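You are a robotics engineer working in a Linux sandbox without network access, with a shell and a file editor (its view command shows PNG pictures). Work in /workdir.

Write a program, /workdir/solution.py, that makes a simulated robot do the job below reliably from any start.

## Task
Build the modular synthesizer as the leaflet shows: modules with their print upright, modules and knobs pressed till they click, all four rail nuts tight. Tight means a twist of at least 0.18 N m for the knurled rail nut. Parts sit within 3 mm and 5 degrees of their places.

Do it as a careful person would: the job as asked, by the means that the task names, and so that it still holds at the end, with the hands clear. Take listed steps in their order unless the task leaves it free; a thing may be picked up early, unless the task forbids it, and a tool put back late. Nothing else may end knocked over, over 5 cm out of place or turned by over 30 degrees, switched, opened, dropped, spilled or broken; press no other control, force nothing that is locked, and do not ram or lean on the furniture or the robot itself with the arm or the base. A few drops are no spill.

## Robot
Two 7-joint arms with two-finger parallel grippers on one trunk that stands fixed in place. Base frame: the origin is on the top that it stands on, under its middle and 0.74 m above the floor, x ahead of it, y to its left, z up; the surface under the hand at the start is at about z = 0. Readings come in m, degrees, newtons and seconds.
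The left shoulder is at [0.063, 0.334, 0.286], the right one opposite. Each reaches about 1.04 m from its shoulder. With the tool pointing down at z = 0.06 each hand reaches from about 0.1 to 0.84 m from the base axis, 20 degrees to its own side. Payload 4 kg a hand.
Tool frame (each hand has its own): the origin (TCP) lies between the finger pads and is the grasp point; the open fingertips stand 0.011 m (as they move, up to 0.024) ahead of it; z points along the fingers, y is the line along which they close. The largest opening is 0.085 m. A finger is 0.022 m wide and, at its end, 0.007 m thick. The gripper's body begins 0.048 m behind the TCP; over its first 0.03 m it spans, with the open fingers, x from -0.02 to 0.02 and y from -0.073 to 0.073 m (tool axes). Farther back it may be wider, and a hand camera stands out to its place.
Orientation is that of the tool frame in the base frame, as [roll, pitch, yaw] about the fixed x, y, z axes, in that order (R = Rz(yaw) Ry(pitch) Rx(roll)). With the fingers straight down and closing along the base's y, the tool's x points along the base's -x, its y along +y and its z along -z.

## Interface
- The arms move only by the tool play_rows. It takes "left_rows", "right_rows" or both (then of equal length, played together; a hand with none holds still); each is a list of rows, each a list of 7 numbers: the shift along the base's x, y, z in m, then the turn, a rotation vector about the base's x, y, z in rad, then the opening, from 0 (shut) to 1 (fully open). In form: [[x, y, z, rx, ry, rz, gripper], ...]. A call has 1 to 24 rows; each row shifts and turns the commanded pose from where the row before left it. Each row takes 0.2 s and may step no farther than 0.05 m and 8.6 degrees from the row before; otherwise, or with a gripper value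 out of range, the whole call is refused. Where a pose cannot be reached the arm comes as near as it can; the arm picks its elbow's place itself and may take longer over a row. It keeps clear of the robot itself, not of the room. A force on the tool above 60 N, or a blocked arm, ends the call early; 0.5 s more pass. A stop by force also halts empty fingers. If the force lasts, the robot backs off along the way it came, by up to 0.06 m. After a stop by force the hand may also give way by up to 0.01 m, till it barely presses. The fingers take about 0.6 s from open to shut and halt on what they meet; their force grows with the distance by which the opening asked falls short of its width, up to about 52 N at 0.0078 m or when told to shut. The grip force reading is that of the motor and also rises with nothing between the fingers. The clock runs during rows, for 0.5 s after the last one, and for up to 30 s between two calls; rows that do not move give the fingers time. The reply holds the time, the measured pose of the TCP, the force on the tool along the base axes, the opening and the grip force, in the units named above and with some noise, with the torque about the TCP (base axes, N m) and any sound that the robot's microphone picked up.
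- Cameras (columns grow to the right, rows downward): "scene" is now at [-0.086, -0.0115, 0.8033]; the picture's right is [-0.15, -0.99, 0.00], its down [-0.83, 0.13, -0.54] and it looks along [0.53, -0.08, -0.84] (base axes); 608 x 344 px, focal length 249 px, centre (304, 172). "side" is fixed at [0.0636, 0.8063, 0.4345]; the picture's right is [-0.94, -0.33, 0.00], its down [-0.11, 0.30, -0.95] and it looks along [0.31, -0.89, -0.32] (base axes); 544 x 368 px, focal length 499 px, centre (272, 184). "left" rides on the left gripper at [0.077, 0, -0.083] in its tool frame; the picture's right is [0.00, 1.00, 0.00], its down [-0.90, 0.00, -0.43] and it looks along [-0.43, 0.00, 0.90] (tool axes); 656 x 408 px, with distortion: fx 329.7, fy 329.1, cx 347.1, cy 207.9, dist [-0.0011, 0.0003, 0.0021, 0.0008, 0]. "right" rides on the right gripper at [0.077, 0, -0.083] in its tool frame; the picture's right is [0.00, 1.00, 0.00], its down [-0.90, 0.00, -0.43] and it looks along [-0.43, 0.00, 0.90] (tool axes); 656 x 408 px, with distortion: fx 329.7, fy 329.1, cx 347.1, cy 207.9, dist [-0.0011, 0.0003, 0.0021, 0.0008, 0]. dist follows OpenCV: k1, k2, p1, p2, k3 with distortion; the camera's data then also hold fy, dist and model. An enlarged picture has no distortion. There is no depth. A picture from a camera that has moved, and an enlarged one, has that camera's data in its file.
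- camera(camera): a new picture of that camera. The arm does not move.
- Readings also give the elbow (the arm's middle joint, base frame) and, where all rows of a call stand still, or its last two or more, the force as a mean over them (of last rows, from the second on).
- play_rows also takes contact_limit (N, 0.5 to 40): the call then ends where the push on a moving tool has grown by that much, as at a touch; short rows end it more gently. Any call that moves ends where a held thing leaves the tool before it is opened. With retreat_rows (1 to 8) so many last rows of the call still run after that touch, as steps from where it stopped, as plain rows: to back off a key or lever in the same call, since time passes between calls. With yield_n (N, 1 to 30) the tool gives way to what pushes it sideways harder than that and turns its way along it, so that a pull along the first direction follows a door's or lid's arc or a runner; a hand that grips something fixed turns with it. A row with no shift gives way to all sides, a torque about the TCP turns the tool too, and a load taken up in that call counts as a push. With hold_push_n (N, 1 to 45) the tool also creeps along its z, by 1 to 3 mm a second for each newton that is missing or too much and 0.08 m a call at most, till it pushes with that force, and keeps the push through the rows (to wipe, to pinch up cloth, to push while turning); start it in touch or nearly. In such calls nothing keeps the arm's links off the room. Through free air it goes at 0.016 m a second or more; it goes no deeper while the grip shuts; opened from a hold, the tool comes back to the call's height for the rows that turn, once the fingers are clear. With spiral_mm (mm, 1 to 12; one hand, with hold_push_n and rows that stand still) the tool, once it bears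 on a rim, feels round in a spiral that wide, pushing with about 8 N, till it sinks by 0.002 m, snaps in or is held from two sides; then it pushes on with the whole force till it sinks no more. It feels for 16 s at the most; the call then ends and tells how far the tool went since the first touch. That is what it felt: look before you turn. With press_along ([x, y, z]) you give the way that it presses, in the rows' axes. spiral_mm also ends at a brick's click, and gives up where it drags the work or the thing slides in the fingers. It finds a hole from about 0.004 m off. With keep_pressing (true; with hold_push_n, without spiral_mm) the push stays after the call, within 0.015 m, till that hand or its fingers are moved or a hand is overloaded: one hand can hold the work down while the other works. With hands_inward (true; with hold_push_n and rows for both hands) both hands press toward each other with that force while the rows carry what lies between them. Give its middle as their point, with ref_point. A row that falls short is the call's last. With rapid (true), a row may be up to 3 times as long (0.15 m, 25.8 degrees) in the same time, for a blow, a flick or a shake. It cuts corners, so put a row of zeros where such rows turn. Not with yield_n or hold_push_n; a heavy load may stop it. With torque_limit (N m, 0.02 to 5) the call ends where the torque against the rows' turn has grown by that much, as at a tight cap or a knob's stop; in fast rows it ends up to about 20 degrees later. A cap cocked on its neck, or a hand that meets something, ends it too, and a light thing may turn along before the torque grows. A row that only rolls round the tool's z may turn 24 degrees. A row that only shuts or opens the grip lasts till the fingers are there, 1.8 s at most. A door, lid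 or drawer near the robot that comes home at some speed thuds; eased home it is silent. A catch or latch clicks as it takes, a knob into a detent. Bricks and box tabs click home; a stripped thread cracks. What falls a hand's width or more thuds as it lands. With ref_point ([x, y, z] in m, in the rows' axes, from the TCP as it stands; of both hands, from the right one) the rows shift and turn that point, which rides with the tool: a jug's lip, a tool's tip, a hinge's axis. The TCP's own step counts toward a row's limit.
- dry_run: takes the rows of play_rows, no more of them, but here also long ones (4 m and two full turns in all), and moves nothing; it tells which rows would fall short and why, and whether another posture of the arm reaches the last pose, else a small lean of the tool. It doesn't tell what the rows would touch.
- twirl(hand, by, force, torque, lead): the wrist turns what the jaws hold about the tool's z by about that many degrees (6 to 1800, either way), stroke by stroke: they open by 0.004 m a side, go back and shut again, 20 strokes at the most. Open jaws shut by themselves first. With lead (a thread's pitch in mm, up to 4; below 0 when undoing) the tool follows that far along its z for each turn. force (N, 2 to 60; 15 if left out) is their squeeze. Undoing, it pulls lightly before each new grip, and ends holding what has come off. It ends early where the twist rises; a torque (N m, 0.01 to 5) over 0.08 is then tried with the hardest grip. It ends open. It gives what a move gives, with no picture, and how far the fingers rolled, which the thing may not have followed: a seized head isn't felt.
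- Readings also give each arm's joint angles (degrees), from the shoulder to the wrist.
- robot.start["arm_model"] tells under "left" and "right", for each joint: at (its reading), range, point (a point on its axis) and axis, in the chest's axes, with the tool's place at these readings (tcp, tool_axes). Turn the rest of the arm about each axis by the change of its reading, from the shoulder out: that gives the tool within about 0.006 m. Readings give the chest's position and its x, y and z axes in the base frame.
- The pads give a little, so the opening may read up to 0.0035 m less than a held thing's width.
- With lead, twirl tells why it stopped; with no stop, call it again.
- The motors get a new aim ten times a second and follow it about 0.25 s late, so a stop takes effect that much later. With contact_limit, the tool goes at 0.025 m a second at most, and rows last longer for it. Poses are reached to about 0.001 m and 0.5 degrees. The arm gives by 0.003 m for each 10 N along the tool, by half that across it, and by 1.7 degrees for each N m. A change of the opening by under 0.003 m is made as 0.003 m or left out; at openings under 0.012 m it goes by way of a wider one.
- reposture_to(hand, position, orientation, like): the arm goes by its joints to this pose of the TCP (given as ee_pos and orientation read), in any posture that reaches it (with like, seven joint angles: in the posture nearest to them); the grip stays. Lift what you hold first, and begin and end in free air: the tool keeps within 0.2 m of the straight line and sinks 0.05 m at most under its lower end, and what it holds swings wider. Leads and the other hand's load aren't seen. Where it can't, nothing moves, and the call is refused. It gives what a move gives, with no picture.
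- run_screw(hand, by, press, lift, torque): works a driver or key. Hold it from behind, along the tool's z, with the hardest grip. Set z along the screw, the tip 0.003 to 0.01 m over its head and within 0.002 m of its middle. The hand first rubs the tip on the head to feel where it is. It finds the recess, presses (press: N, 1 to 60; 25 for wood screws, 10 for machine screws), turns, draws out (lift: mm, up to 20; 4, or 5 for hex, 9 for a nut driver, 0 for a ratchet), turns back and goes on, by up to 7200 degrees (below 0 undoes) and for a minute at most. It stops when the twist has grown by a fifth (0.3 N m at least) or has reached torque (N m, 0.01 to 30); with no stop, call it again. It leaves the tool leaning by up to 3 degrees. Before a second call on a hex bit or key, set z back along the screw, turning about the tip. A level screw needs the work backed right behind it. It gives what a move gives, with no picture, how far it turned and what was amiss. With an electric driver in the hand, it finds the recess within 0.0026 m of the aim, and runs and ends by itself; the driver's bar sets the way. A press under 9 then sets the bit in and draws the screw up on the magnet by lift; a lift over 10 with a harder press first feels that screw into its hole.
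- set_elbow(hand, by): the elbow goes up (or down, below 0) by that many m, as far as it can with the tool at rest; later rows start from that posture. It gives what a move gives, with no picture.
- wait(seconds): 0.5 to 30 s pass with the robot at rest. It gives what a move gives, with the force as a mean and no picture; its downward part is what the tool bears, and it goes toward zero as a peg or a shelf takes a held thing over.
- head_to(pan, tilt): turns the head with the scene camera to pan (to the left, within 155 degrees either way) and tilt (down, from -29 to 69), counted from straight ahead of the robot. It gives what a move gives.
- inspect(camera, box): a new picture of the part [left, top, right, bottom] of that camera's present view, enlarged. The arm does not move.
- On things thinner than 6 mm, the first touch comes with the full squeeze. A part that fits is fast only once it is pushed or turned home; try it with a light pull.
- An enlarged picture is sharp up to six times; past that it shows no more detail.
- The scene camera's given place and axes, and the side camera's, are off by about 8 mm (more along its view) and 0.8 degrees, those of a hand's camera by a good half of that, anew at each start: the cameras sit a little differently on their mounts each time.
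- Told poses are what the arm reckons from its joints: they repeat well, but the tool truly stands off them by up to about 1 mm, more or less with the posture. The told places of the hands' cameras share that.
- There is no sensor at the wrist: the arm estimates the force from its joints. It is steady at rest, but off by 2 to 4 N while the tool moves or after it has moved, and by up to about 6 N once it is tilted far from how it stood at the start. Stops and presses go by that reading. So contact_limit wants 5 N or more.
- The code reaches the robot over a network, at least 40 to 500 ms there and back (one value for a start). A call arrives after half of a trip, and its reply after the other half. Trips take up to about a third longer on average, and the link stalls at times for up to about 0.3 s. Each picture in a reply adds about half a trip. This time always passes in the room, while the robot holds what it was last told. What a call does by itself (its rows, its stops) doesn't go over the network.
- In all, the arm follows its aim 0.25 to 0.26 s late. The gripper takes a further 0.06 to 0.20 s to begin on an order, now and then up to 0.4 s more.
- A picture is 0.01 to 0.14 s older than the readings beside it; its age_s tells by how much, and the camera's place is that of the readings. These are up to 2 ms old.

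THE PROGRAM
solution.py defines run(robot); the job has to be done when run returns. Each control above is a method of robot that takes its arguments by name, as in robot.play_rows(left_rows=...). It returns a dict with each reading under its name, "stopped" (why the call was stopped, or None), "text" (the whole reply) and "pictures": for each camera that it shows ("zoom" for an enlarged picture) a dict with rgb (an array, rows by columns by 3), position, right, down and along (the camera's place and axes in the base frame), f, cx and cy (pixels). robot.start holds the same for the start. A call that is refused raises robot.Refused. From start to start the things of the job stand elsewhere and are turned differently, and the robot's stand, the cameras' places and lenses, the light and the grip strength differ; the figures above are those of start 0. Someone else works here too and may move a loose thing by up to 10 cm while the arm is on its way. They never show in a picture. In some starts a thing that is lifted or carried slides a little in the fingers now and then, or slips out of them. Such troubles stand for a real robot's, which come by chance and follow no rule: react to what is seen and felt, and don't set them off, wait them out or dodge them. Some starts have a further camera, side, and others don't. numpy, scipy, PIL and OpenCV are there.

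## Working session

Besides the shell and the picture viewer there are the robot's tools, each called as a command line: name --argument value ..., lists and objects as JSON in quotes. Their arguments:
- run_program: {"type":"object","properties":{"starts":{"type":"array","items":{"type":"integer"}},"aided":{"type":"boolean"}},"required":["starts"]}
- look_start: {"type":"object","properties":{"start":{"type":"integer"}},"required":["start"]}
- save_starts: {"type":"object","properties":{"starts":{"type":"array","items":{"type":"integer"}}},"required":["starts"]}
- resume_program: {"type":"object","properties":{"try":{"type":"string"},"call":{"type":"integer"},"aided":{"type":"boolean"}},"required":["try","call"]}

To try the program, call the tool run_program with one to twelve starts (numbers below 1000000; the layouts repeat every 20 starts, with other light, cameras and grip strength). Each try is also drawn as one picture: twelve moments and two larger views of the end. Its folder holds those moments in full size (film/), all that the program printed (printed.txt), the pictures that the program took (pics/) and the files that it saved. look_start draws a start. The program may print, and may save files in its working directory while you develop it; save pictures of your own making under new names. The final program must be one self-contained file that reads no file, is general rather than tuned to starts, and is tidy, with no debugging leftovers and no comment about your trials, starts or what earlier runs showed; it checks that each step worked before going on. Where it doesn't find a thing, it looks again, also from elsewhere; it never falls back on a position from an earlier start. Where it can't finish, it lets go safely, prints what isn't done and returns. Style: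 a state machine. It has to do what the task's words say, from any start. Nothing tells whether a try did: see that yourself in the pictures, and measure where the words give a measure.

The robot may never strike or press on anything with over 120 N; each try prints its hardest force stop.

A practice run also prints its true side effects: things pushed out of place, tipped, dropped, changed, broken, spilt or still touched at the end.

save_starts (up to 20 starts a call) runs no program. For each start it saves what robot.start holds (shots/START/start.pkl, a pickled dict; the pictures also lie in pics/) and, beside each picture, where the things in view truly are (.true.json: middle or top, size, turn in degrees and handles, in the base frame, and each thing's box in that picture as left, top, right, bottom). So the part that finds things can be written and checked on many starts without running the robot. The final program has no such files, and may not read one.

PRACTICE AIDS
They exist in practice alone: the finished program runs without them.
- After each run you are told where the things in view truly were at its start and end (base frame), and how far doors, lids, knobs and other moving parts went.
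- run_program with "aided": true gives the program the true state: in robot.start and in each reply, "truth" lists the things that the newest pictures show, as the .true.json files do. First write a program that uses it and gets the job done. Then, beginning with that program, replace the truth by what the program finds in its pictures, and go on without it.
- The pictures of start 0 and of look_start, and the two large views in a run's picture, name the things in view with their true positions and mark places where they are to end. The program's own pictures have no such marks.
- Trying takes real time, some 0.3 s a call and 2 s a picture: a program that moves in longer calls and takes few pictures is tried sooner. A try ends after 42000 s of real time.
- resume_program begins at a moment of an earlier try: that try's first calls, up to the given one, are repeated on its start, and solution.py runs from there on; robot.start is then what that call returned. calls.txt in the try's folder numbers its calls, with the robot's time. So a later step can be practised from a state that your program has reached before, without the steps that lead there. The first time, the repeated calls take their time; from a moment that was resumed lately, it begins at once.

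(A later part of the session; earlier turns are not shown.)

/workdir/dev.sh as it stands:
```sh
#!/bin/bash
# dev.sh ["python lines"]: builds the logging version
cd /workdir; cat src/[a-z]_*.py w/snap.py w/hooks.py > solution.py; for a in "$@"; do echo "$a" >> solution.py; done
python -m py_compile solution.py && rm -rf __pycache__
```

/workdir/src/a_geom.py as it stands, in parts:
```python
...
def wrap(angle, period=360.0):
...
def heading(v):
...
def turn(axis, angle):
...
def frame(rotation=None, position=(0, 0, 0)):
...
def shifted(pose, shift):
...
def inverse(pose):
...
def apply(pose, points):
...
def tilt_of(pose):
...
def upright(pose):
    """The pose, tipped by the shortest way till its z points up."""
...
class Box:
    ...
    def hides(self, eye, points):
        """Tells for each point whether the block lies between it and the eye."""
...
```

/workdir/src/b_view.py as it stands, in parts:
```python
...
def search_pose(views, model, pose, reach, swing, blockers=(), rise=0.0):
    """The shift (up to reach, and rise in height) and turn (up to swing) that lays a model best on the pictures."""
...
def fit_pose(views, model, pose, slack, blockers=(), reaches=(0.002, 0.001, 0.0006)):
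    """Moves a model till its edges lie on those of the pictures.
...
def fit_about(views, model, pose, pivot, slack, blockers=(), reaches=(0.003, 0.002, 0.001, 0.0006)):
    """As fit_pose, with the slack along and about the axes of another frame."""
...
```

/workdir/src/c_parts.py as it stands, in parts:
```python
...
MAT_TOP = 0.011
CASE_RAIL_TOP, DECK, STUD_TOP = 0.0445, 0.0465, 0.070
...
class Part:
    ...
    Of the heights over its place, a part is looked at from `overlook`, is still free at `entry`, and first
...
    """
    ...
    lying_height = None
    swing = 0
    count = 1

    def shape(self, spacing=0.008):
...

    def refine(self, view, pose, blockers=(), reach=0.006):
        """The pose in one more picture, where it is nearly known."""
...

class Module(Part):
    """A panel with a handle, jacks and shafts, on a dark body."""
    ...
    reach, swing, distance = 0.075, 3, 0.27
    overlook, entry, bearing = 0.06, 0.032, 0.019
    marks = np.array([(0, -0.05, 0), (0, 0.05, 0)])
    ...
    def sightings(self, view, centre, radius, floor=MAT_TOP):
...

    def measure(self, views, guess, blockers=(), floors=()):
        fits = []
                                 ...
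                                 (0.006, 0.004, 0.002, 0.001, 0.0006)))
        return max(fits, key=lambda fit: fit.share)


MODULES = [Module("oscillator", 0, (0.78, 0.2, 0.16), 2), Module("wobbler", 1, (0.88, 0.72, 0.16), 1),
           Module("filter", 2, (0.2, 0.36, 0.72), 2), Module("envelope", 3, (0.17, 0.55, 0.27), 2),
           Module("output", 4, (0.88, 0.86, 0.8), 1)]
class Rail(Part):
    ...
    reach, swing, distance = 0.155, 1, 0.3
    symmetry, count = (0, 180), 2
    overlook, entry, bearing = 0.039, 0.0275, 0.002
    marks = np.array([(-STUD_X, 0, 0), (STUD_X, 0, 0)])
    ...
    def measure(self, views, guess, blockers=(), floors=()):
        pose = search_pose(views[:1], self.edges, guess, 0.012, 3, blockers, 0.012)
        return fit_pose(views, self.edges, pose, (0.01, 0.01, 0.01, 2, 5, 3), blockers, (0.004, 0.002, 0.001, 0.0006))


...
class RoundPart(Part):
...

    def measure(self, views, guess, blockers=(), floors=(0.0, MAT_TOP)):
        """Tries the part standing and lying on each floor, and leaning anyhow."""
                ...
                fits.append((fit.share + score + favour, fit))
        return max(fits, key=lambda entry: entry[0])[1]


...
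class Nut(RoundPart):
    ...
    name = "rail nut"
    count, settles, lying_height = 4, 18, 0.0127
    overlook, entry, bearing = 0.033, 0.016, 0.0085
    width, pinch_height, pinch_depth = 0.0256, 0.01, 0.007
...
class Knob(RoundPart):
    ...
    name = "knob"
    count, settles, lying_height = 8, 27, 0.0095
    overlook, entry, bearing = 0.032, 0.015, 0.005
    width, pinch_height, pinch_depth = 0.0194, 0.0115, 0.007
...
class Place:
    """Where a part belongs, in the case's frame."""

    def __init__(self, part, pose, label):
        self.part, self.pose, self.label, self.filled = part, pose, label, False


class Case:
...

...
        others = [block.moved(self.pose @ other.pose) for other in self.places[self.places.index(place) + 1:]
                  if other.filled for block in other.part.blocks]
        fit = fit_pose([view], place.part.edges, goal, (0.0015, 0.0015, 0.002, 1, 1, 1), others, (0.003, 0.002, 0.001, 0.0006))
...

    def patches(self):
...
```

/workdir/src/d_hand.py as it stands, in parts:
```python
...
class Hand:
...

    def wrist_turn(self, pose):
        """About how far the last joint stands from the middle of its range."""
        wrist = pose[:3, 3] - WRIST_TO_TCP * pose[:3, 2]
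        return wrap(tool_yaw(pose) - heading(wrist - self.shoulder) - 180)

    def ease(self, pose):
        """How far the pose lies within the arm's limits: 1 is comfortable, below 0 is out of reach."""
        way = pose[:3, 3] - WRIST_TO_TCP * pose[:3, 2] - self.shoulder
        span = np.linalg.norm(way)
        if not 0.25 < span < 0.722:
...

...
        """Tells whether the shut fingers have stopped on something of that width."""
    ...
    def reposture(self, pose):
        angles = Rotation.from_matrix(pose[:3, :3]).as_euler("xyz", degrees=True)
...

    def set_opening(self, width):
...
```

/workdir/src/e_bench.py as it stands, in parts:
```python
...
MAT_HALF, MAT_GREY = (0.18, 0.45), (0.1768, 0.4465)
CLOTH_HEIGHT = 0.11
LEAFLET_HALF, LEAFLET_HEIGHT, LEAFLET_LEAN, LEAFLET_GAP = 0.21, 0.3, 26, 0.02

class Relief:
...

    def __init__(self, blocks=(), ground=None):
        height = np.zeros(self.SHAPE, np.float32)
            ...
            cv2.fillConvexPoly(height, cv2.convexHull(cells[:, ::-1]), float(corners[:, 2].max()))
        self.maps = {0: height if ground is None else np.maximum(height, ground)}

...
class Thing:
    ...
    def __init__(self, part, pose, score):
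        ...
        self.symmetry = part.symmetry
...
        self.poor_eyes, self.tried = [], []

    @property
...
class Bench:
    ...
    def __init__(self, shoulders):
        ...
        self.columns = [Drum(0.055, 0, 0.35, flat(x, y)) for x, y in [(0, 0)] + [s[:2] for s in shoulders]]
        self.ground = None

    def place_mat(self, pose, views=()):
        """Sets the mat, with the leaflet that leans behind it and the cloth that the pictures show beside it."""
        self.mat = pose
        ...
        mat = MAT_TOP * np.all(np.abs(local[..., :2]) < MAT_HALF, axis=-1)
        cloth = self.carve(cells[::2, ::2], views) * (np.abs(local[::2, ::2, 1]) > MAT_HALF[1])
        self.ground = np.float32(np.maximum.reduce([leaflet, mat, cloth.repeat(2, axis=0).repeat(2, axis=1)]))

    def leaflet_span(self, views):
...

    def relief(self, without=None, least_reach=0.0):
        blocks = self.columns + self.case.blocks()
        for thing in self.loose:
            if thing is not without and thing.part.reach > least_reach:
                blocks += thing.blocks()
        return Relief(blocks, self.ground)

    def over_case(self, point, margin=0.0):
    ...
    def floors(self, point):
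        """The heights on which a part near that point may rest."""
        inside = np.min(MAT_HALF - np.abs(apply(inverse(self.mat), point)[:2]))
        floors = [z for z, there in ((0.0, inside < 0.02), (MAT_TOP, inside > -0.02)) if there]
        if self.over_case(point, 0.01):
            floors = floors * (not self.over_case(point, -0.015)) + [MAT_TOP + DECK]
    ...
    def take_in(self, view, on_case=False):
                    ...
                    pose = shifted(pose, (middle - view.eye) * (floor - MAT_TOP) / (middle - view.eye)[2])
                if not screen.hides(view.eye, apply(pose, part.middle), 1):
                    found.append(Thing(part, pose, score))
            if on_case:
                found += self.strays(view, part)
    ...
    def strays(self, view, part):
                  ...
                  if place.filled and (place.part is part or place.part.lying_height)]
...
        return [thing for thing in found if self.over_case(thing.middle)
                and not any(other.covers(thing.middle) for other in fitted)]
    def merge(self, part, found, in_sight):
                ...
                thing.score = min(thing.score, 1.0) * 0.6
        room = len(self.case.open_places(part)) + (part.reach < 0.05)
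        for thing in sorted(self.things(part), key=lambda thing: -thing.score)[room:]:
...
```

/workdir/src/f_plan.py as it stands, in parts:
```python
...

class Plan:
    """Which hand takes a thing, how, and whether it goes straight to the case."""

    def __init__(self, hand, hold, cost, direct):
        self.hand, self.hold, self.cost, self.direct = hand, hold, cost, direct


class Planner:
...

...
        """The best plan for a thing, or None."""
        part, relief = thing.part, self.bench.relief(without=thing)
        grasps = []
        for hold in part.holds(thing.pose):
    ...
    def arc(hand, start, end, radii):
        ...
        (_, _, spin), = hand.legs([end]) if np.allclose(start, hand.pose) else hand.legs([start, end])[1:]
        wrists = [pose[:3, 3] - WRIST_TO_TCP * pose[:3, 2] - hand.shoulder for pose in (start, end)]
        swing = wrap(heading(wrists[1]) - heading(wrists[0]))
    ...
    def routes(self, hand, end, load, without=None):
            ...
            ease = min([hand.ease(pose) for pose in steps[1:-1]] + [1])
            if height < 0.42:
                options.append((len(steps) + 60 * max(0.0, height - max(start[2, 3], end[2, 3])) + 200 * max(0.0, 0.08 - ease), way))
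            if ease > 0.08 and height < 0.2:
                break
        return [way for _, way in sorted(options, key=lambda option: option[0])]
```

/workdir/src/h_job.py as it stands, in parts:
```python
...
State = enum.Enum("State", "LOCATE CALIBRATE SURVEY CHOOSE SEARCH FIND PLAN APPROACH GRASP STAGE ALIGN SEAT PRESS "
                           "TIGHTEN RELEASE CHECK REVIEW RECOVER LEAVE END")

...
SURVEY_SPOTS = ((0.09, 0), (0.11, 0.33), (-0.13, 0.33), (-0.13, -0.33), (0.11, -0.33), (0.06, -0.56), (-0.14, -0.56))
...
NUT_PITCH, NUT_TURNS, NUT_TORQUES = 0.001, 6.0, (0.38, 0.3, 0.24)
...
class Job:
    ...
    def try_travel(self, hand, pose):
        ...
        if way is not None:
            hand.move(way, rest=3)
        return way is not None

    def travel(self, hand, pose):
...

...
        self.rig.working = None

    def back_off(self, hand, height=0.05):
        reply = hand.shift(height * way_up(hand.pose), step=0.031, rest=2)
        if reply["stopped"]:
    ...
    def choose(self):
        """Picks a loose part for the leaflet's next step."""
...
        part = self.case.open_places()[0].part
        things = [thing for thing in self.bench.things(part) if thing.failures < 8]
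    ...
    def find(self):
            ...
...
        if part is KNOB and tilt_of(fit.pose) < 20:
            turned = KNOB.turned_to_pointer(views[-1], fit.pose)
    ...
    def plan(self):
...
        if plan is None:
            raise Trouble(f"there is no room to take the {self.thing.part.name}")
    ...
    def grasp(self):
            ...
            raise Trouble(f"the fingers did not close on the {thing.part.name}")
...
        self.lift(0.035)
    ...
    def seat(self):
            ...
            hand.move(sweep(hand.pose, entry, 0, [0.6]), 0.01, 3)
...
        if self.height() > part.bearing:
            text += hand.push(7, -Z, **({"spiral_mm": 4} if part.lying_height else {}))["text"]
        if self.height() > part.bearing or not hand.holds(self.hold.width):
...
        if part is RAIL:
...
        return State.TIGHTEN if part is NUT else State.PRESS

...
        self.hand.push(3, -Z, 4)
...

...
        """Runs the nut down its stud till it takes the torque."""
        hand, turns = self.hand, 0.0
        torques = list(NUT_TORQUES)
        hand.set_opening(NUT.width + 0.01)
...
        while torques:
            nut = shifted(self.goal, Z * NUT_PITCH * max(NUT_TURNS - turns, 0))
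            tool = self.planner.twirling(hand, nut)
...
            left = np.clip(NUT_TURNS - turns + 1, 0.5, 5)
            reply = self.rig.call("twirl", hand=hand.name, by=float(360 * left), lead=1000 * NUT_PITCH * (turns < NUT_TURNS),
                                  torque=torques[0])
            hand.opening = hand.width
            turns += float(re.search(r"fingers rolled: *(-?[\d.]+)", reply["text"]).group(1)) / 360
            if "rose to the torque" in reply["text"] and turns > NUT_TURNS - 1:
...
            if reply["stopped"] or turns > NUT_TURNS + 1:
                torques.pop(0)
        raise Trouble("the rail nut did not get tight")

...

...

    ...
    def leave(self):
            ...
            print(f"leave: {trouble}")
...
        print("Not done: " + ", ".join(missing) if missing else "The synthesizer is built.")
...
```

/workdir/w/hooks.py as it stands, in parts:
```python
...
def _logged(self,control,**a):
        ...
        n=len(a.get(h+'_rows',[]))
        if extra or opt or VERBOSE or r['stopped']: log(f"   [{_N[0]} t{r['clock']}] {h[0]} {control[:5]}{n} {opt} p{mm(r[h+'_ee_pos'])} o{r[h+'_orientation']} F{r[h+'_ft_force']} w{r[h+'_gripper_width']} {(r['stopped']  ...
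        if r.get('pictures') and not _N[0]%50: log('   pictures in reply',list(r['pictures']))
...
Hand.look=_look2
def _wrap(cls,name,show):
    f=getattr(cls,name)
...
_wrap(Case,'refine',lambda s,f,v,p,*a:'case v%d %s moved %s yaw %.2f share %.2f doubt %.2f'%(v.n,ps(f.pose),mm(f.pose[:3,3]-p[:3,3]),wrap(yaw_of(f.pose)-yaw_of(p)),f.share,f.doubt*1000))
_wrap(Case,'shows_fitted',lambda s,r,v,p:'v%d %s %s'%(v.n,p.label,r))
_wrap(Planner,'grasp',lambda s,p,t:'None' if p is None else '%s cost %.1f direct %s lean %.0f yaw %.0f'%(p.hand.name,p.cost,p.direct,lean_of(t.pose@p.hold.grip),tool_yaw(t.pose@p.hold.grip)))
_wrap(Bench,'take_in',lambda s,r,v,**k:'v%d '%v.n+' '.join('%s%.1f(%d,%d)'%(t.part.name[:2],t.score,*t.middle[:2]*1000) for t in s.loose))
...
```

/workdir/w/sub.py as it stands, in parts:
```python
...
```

View /workdir/w/a.png

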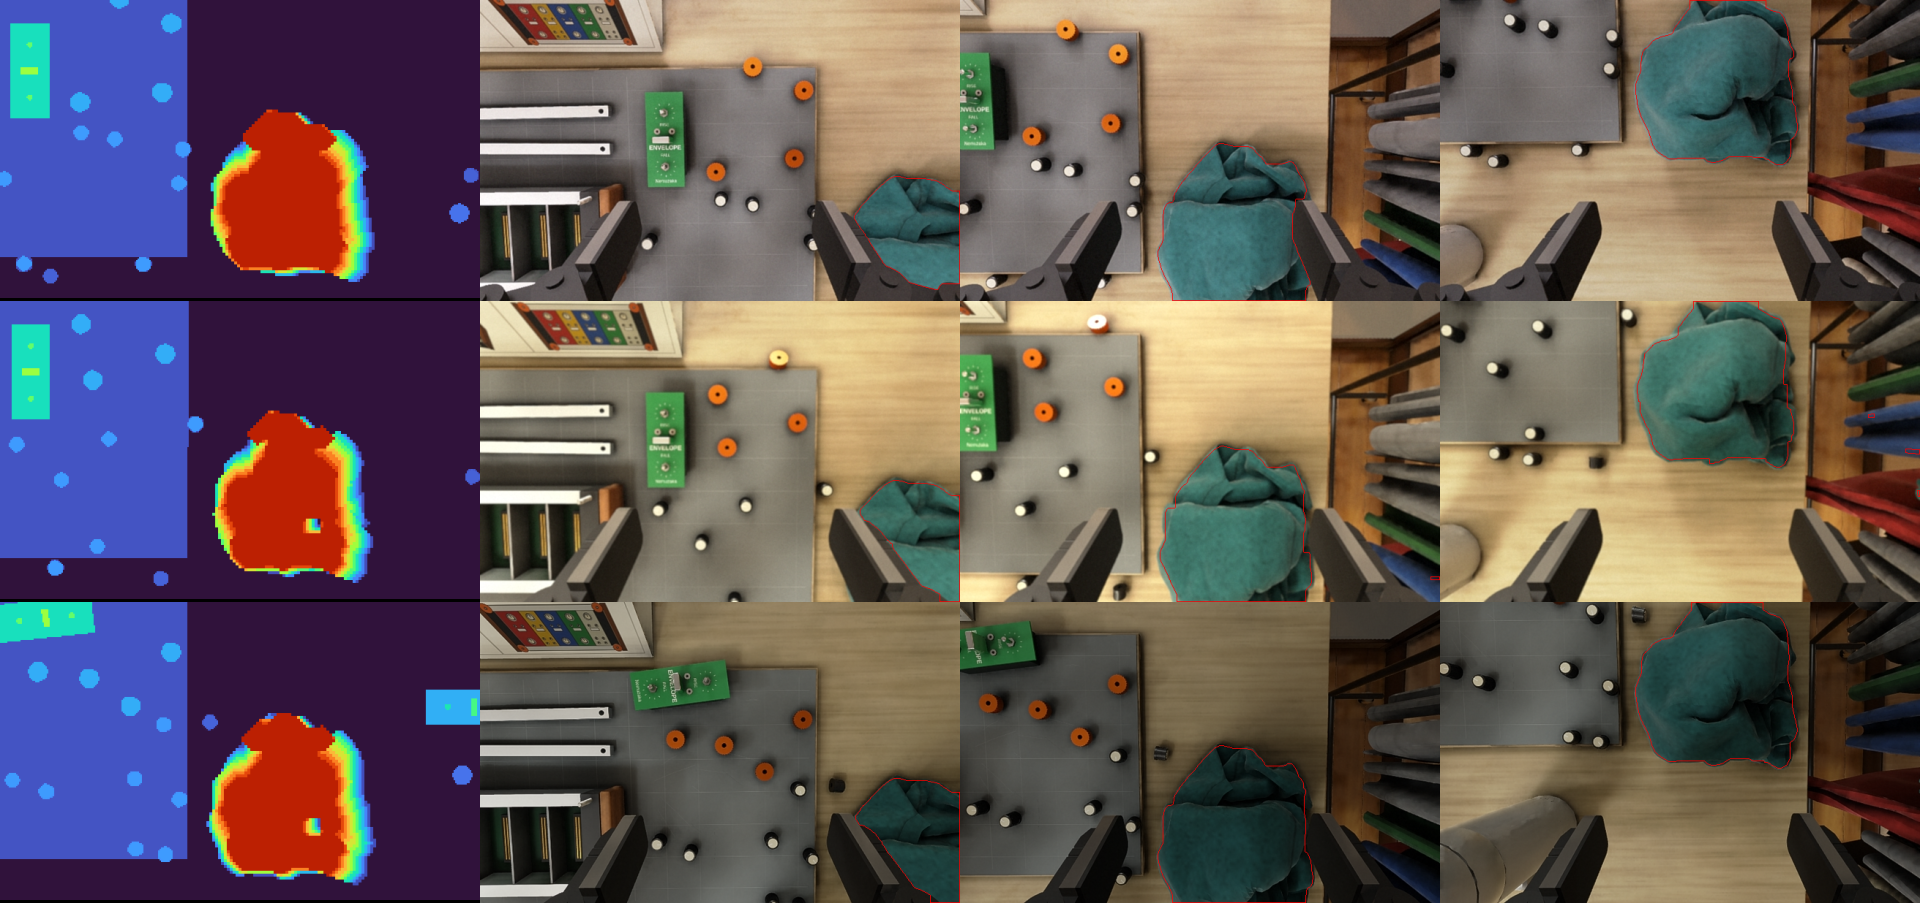

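```bash
cd /workdir && python - <<'EOF'
exec(open('/workdir/w/sub.py').read())
# parts
sub('c','''    bears at `bearing` or lower when it goes in rightly.''','''    bears between the two of `bearing` when it goes in rightly.''')
sub('c','0.06, 0.032, 0.019','0.06, 0.032, (-0.004, 0.019)')
sub('c','0.039, 0.0275, 0.002','0.039, 0.0275, (-0.004, 0.002)')
sub('c','0.033, 0.016, 0.0085','0.033, 0.016, (0.002, 0.0088)')
sub('c','0.032, 0.015, 0.005','0.032, 0.015, (-0.003, 0.005)')
s=open('src/c_parts.py').read()
a=s.index('    def refine(self, view, pose, blockers=(), reach=0.006):'); b=s.index('class Module(Part):')
s=s[:a]+'''    def rested(self, views, fit, blockers, floors):
        """The fit with the part standing flat on a floor, where it nearly does."""
        rise = min((floor - fit.pose[2, 3] for floor in floors), key=abs)
        if tilt_of(fit.pose) > 3 or abs(rise) > 0.003:
            return fit
        return fit_pose(views, self.edges, shifted(upright(fit.pose), rise * Z), (0.003, 0.003, 0, 0, 0, self.swing),
                        blockers, (0.003, 0.002, 0.001, 0.0006))

    def refine(self, view, pose, blockers=(), reach=0.006):
        """The pose in one more picture, where it is nearly known."""
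        pose = search_pose([view], self.edges, pose, reach, self.swing, blockers)
        pivot = frame(None, apply(pose, self.middle))
        return fit_about([view], self.edges, pose, pivot, (0.003, 0.003, 0, 0, 0, self.swing), blockers,
                         (0.002, 0.001, 0.0006))

    def in_hand(self, view, grip, hold):
        """The pose of a held part; it counts as slid or swung between the pads only where that clearly fits better."""
        pose = view.tool @ inverse(grip)
        pivot = frame(view.tool[:3, :3], apply(pose, hold.point))
        kept = fit_about([view], self.edges, pose, pivot, self.play, (), (0.0015, 0.001, 0.0006))
        starts = [(0, 0, 0)] if kept.share > 0.65 else itertools.product((0, -0.005, 0.005), (0, 0.005), (0, -14, 14))
        fits = []
        for x, z, angle in starts:
            start = pivot @ frame(turn(Y, angle), (x, 0, z))
            fits.append(fit_about([view], self.edges, start @ inverse(pivot) @ pose, start,
                                  (0.003, 0.0003, 0.003, 0, 6, self.play[5])))
        slid = max(fits, key=lambda fit: fit.share)
        change = inverse(pose) @ slid.pose
        clear = np.linalg.norm(apply(change, hold.point) - hold.point) > 0.0013 or tilt_of(change) > 3
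        return slid if clear and slid.share > kept.share + 0.08 else kept


'''+s[b:]
open('src/c_parts.py','w').write(s)
sub('c','''    swing = 0
    count = 1
''','''    swing = 0
    play = (0.0001, 0.0002, 0, 0, 0, 0)
''')
sub('c','''    symmetry, count = (0, 180), 2
''','''    symmetry, play = (0, 180), (0.0002, 0.0003, 0, 0, 0, 0.1)
''')
sub('c','count, settles, lying_height = 4, 18,','settles, lying_height = 18,')
sub('c','count, settles, lying_height = 8, 27,','settles, lying_height = 27,')
sub('c','''        return max(fits, key=lambda fit: fit.share)


MODULES''','''        return self.rested(views, max(fits, key=lambda fit: fit.share), blockers, floors)


MODULES''')
sub('c','''        return fit_pose(views, self.edges, pose, (0.01, 0.01, 0.01, 2, 5, 3), blockers, (0.004, 0.002, 0.001, 0.0006))
''','''        fit = fit_pose(views, self.edges, pose, (0.01, 0.01, 0.01, 0.5, 5, 3), blockers, (0.004, 0.002, 0.001, 0.0006))
        return self.rested(views, fit, blockers, floors)
''')
sub('c','''        return max(fits, key=lambda entry: entry[0])[1]
''','''        return self.rested(views, max(fits, key=lambda entry: entry[0])[1], blockers, floors)
''')
sub('c','def measure(self, views, guess, blockers=(), floors=()):','def measure(self, views, guess, blockers, floors):',0)
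sub('c','def measure(self, views, guess, blockers=(), floors=(0.0, MAT_TOP)):','def measure(self, views, guess, blockers, floors):')
sub('c','''    """Where a part belongs, in the case's frame."""

    def __init__(self, part, pose, label):
        self.part, self.pose, self.label, self.filled = part, pose, label, False
''','''    """Where a part belongs, in the case's frame, and how far it has got there."""

    def __init__(self, part, pose, label):
        self.part, self.pose, self.label = part, pose, label
        self.filled = self.fast = False
        self.turns = 0.0
''')
sub('c','''        return fit.share > 0.4 and np.abs(apply(fit.pose, place.part.marks) - apply(goal, place.part.marks)).max() < 0.0035
''','''        return fit.share > 0.4 and self.is_at(place, fit.pose)

    def is_at(self, place, pose):
        marks = apply(self.pose @ place.pose, place.part.marks)
        misses = np.linalg.norm(apply(pose, place.part.marks)[:, None] - marks, axis=-1).min(axis=1)
        return misses.max() < 0.003 and tilt_of(pose) < 5
''')
# bench
sub('e','CLOTH_HEIGHT = 0.11\n','MAT_SURROUNDS, TABLE_END = 0.17, -0.72\nCLOTH_HEIGHT, RACK_HEIGHT = 0.11, 0.45\n')
sub('e','''        self.ground = None

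''','''        self.ground = self.cloth = np.zeros(Relief.SHAPE, np.float32)

''')
sub('e','''        cloth = self.carve(cells[::2, ::2], views) * (np.abs(local[::2, ::2, 1]) > MAT_HALF[1])
        self.ground = np.float32(np.maximum.reduce([leaflet, mat, cloth.repeat(2, axis=0).repeat(2, axis=1)]))
''','''        self.ground = np.float32(np.maximum.reduce([leaflet, mat, RACK_HEIGHT * (local[..., 1] < TABLE_END)]))
        cloth = self.carve(cells[::2, ::2], views) * (np.abs(local[::2, ::2, 1]) > MAT_HALF[1])
        self.cloth = np.float32(cloth.repeat(2, axis=0).repeat(2, axis=1))
''')
sub('e','''with the leaflet that leans behind it and the cloth that the pictures show beside it."""''','''the leaflet behind it, and the cloth and the clothes rack on its right."""''')
sub('e','''    def __init__(self, blocks=(), ground=None):''','''    def __init__(self, blocks, ground):''')
sub('e','''{0: height if ground is None else np.maximum(height, ground)}''','''{0: np.maximum(height, ground)}''')
sub('e','''    def relief(self, without=None, least_reach=0.0):
        blocks = self.columns + self.case.blocks()
        for thing in self.loose:
            if thing is not without and thing.part.reach > least_reach:
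                blocks += thing.blocks()
        return Relief(blocks, self.ground)
''','''    def relief(self, without=None, least_reach=0.0, lean=False):
        """A lean relief leaves out doubtful sightings and the cloth's soft outside."""
        blocks = self.columns + self.case.blocks()
        for thing in self.loose:
            if thing is not without and thing.part.reach > least_reach and thing.score > (0.7 if lean else 0.3):
                blocks += thing.blocks()
        cloth = cv2.erode(self.cloth, np.ones((13, 13), np.uint8)) * 0.8 if lean else self.cloth
        return Relief(blocks, np.maximum(self.ground, cloth))

    def beyond_mat(self, point):
        return float(np.max(np.abs(apply(inverse(self.mat), point)[:2]) - MAT_HALF))
''')
sub('e','''        inside = np.min(MAT_HALF - np.abs(apply(inverse(self.mat), point)[:2]))
        floors = [z for z, there in ((0.0, inside < 0.02), (MAT_TOP, inside > -0.02)) if there]
''','''        beyond = self.beyond_mat(point)
        floors = [z for z, there in ((0.0, beyond > -0.02), (MAT_TOP, beyond < 0.02)) if there]
''')
sub('e','''                if not screen.hides(view.eye, apply(pose, part.middle), 1):
                    found.append(Thing(part, pose, score))
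''','''                if self.beyond_mat(middle) < MAT_SURROUNDS and not screen.hides(view.eye, apply(pose, part.middle), 1):
                    found.append(Thing(part, pose, score * (0.8 if self.beyond_mat(middle) > 0.07 else 1)))
''')
sub('e','''        found = [Thing(part, pose, 0.8 * score)
                 for score, pose in part.sightings(view, self.case.pose[:2, 3], 0.18, MAT_TOP + DECK)]
''','''        floor = MAT_TOP + min(DECK, self.case.open_places(part)[0].pose[2, 3] + 0.012)
        found = [Thing(part, pose, 0.8 * score) for score, pose in part.sightings(view, self.case.pose[:2, 3], 0.18, floor)]
''')
sub('e','room = len(self.case.open_places(part)) + (part.reach < 0.05)','room = len(self.case.open_places(part)) + 1')
sub('e','''        self.failures = self.stagings = 0
''','''        self.failures = self.stagings = 0
        self.fitted_at = None
''')
# planner
sub('f','''class Plan:
    """Which hand takes a thing, how, and whether it goes straight to the case."""

    def __init__(self, hand, hold, cost, direct):
        self.hand, self.hold, self.cost, self.direct = hand, hold, cost, direct
''','''Plan = collections.namedtuple("Plan", "hand hold cost direct")
''')
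sub('f','''    def grasp(self, thing):
        """The best plan for a thing, or None."""
        part, relief = thing.part, self.bench.relief(without=thing)
''','''    def grasp(self, thing, lean=False):
        """Which hand takes a thing, how, and whether it goes straight to the case; None where no hold has room."""
        part, relief = thing.part, self.bench.relief(thing, lean=lean)
''')
sub('f','''            if height < 0.42:
                options.append((len(steps) + 60 * max(0.0, height - max(start[2, 3], end[2, 3])) + 200 * max(0.0, 0.08 - ease), way))
            if ease > 0.08 and height < 0.2:
                break
''','''            spans = [np.hypot(*hand.wrist(pose)[:2]) for pose in [start] + steps]
            cramped = max(0.0, min(spans[0], spans[-1], 0.32) - min(spans) - 0.02) + max(0.0, 0.08 - ease)
            if height < 0.42:
                options.append((len(steps) + 60 * max(0.0, height - max(start[2, 3], end[2, 3])) + 200 * cramped, way))
            if not cramped and height < 0.2:
                break
''')
sub('f','wrists = [pose[:3, 3] - WRIST_TO_TCP * pose[:3, 2] - hand.shoulder for pose in (start, end)]','wrists = [hand.wrist(start), hand.wrist(end)]')
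sub('d','''    def wrist_turn(self, pose):
        """About how far the last joint stands from the middle of its range."""
        wrist = pose[:3, 3] - WRIST_TO_TCP * pose[:3, 2]
        return wrap(tool_yaw(pose) - heading(wrist - self.shoulder) - 180)
''','''    def wrist(self, pose):
        """The way from the shoulder to the wrist."""
        return pose[:3, 3] - WRIST_TO_TCP * pose[:3, 2] - self.shoulder

    def wrist_turn(self, pose):
        """About how far the last joint stands from the middle of its range."""
        return wrap(tool_yaw(pose) - heading(self.wrist(pose)) - 180)
''')
sub('d','way = pose[:3, 3] - WRIST_TO_TCP * pose[:3, 2] - self.shoulder\n','way = self.wrist(pose)\n')
sub('d','''        self.rig.call("reposture_to", hand=self.name, position=pose[:3, 3].tolist(), orientation=angles.tolist())
''','''        like = [-self.side * heading(self.wrist(pose)), 20, 0, 105, 0, 55, -self.side * self.wrist_turn(pose)]
        self.rig.call("reposture_to", hand=self.name, position=pose[:3, 3].tolist(), orientation=angles.tolist(),
                      like=[float(angle) for angle in like])

    def raise_elbow(self):
        """Brings the elbow back over the line from shoulder to wrist, where it has swung aside."""
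        lift, twist = np.abs(self.reading("joint angles")[1:3])
        if twist > 18 and lift > 6:
            self.rig.call("set_elbow", hand=self.name, by=0.2)
''')
# job
sub('h','CHECK REVIEW RECOVER','CHECK RECOVER')
sub('h','''            hand.move(way, rest=3)
        return''','''            hand.move(way, rest=3)
            hand.raise_elbow()
        return''')
sub('h','''    def park(self, hand):
        if not self.try_travel(hand, hand.rest):
            hand.follow([shifted(hand.pose, Z * max(0.0, hand.rest[2, 3] - hand.pose[2, 3]))])
            hand.reposture(hand.rest)
''','''    def park(self, hand):
        """Brings a hand to rest, in the arm's plain posture."""
        if not self.try_travel(hand, hand.rest):
            hand.follow([shifted(hand.pose, Z * max(0.0, hand.rest[2, 3] - hand.pose[2, 3]))])
            hand.reposture(hand.rest)
        elif abs(hand.reading("joint angles")[2]) > 60:
            hand.reposture(hand.rest)
''')
sub('h','''        if not self.case.open_places():
            return State.REVIEW
''','''        self.thing = None
        self.place = next((place for place in self.case.places if place.filled and not place.fast), None)
        if self.place:
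            return State.TIGHTEN
        if not self.case.open_places():
            return State.LEAVE
''')
sub('h','''        thing.pose, thing.score, thing.symmetry = fit.pose, MEASURED, part.symmetry
''','''        if thing.fitted_at and self.case.is_at(thing.fitted_at, fit.pose):
            thing.fitted_at.filled = thing.fitted_at.fast = True
            self.bench.loose.remove(thing)
            return State.CHOOSE
        thing.pose, thing.score, thing.symmetry, thing.fitted_at = fit.pose, MEASURED, part.symmetry, None
''')
sub('h','plan = self.planner.grasp(self.thing)\n','plan = self.planner.grasp(self.thing) or self.planner.grasp(self.thing, lean=True)\n')
sub('h','''        self.grip = inverse(thing.pose) @ hand.pose
        self.grip = self.grip @ frame(None, Y * apply(inverse(self.grip), hold.point)[1])
''','''        miss = inverse(tool) @ hand.pose
        self.grip = hold.grip @ frame(turn(Y, np.degrees(miss[0, 2])), miss[:3, 3] * [1, 0, 1])
''')
s=open('src/h_job.py').read()
a=s.index('        text = hand.shift(-Z * (self.height() + 0.001)'); b=s.index('    # when something went wrong')
s=s[:a]+'''        text = hand.shift(-Z * (self.height() + 0.001), step=0.003, contact_limit=6)["text"]
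        low, high = part.bearing
        text += hand.push(7, -Z, **({"spiral_mm": 4} if part.lying_height and self.height() > high else {}))["text"]
        if not (low < self.height() < high and hand.holds(self.hold.width)):
            raise Trouble(f"the {part.name} did not go into its place")
        self.clicked = "snap" in text
        return State.RELEASE if part in (RAIL, NUT) else State.PRESS

    def press(self):
        """Pushes harder by steps till the part clicks."""
        for force in PRESS_FORCES:
            self.clicked = self.clicked or "snap" in self.hand.push(force, -Z)["text"]
        if not self.clicked:
            raise Trouble(f"the {self.thing.part.name} did not click")
        return State.RELEASE

    def release(self):
        """Eases the push off before the fingers open."""
        hand, place = self.hand, self.place
        hand.push(3, -Z, 4)
        hand.set_opening(self.hold.width + RELEASE)
        self.grip = None
        place.filled, place.fast, place.turns = True, place.part is not NUT, 0.0
        return State.CHECK if place.fast else State.TIGHTEN

    def tighten(self):
        """Turns a nut further down its stud, till it takes the torque at the thread's end."""
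        hand, place = self.hand, self.place
        if place.turns > NUT_TURNS + 2 * len(NUT_TORQUES):
            return State.LEAVE
        self.reach_nut()
        torque = NUT_TORQUES[int(np.clip((place.turns - NUT_TURNS) // 2, 0, len(NUT_TORQUES) - 1))]
        reply, turns = hand.twirl(np.clip(NUT_TURNS + 1 - place.turns, 1, 5), torque, NUT_PITCH * (place.turns < NUT_TURNS))
        place.turns += turns
        if "rose to the torque" in reply["text"]:
            place.fast = place.turns > NUT_TURNS - 1
            if not place.fast:
                place.turns = max(place.turns - abs(hand.twirl(-0.5, 0.5, -NUT_PITCH)[1]), 0.0)
                raise Trouble(f"the {place.label} jammed on its stud")
        elif reply["stopped"] or turns < 0.1:
            raise Trouble(f"the {place.label} did not turn: {reply['stopped']}")
        return State.CHECK if place.fast else State.TIGHTEN

    def reach_nut(self):
        """Sets the open fingers evenly round the nut on its stud."""
        hand, place = self.hand, self.place
        nut = place.pose @ frame(None, Z * NUT_PITCH * max(NUT_TURNS - place.turns, 0))
        tool = self.planner.twirling(hand, self.case.pose @ nut)
        if np.linalg.norm(hand.pose[:3, 3] - tool[:3, 3]) > 0.012:
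            self.travel(hand, shifted(tool, 0.05 * Z))
            hand.set_opening(NUT.width + 0.012)
            self.sight_case(hand)
            if not self.case.shows_fitted(hand.look(tool[:3, 3], 0.04), place, self.case.pose @ nut):
                self.reopen(place)
                raise Trouble(f"the {place.label} is not on its stud")
            tool = self.planner.twirling(hand, self.case.pose @ nut)
            hand.follow([tool], 0.004, contact_limit=10)
        hand.move([tool], 0.01, 3)
        hand.settle(tool, angle=0.5)

    def check(self):
        """Draws the hand up and sees that the part stayed in its place; else it is looked for as a loose one."""
        hand, place = self.hand, self.place
        self.back_off(hand, 0.06)
        self.sight_case(hand)
        goal = self.case.pose @ place.pose
        if not self.case.shows_fitted(hand.look(apply(goal, place.part.shape(0.05)), 0.03), place, goal):
            self.reopen(place).fitted_at = place
            raise Trouble(f"the {place.label} does not show in its place")
        self.searches = 0
        return State.CHOOSE

    def reopen(self, place):
        place.filled = place.fast = False
        self.thing = Thing(place.part, self.case.pose @ place.pose, MEASURED)
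        self.bench.loose.append(self.thing)
        return self.thing

'''+s[b:]
open('src/h_job.py','w').write(s)
sub('h','PRESS_FORCES = (15, 25, 35, 45)','PRESS_FORCES = (15, 25, 35, 45, 45)')
sub('h','missing = [place.label for place in self.case.open_places()]','missing = [place.label for place in self.case.places if not place.fast]')
sub('c','''    def shows_fitted(self, view, place):
        """Tells whether a picture shows the part of a place sitting in it."""
        goal = self.pose @ place.pose
''','''    def shows_fitted(self, view, place, goal):
        """Tells whether a picture shows the part of a place at that pose."""
''')
sub('c','''        return fit.share > 0.4 and self.is_at(place, fit.pose)

    def is_at(self, place, pose):
        marks = apply(self.pose @ place.pose, place.part.marks)
        misses = np.linalg.norm(apply(pose, place.part.marks)[:, None] - marks, axis=-1).min(axis=1)
        return misses.max() < 0.003 and tilt_of(pose) < 5
''','''        return fit.share > 0.4 and place.part.is_at(fit.pose, goal)
''')
sub('c','''    def rested(self''','''    def is_at(self, pose, goal):
        misses = np.linalg.norm(apply(pose, self.marks)[:, None] - apply(goal, self.marks), axis=-1).min(axis=1)
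        return misses.max() < 0.003 and tilt_of(pose) < 5

    def rested(self''')
sub('h','self.case.is_at(thing.fitted_at, fit.pose)','part.is_at(fit.pose, self.case.pose @ thing.fitted_at.pose)')
sub('d','''    def holds(self, width):''','''    def twirl(self, turns, torque, pitch):
        """Turns what lies between the fingers; gives the reply and the turns that the fingers made."""
        reply = self.rig.call("twirl", hand=self.name, by=float(360 * turns), torque=torque, lead=1000 * pitch)
        self.opening = self.width
        rolled = re.search(r"fingers rolled: *(-?[\\d.]+)", reply["text"])
        return reply, float(rolled.group(1)) / 360 if rolled else 0.0

    def holds(self, width):''')
sub('w/hooks.py',"lambda s,r,v,p:'v%d %s %s'%(v.n,p.label,r)","lambda s,r,v,p,g:'v%d %s %s'%(v.n,p.label,r)+' '+_LAST[0]")
sub('w/hooks.py',"def _wrap(","_LAST=['']; _fp=fit_pose\ndef fit_pose(views,model,pose,*a,**k):\n    f=_fp(views,model,pose,*a,**k)\n    if _sys._getframe(1).f_code.co_name=='shows_fitted': _LAST[0]=dp(inverse(pose)@f.pose)+' share %.2f'%f.share\n    return f\ndef _wrap(")
sub('w/hooks.py',"lambda s,p,t:'None'","lambda s,p,t,**k:str(k or '')+'None'")
sub('w/hooks.py',"""        if extra or opt or VERBOSE or r['stopped']: log(""","""        if control=='set_elbow': extra.append(np.int32(r[h+'_joint angles']))
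        if extra or opt or VERBOSE or r['stopped']: log(""")
sub('w/hooks.py',"{(r['stopped'] or '')[:150]}","{(r['stopped'] or '').replace('the force on the tool changed by as much as was asked','TOUCH').split('; the commanded')[0][:150]}")
sub('w/snap.py',"'Fit')","'Fit','Plan')")
EOF
grep -n "def recover" -A45 src/h_job.py | head -5; ./dev.sh
```

```text
435:    def recover(self):
436-        """Gets the hand clear, and goes on from what is in it and under it."""
437-        if not self.surveyed:
438-            return State.LOCATE
439-        hand = self.rig.working or self.hand or self.rig.right
```

```bash
cd /workdir && wc -l src/*.py && ls runs | tail -20
```

```text
   142 src/a_geom.py
   264 src/b_view.py
   515 src/c_parts.py
   288 src/d_hand.py
   230 src/e_bench.py
   254 src/f_plan.py
    40 src/g_calib.py
   478 src/h_job.py
  2211 total
007_start0
008_start0
009_start0
010_start0
011_start0
012_start21
012_start22
012_start23
012_start24
012_start25
012_start26
012_start28
012_start29
012_start30
012_start32
013_start0
014_start0
015_start0
015_start22
015_start28
```

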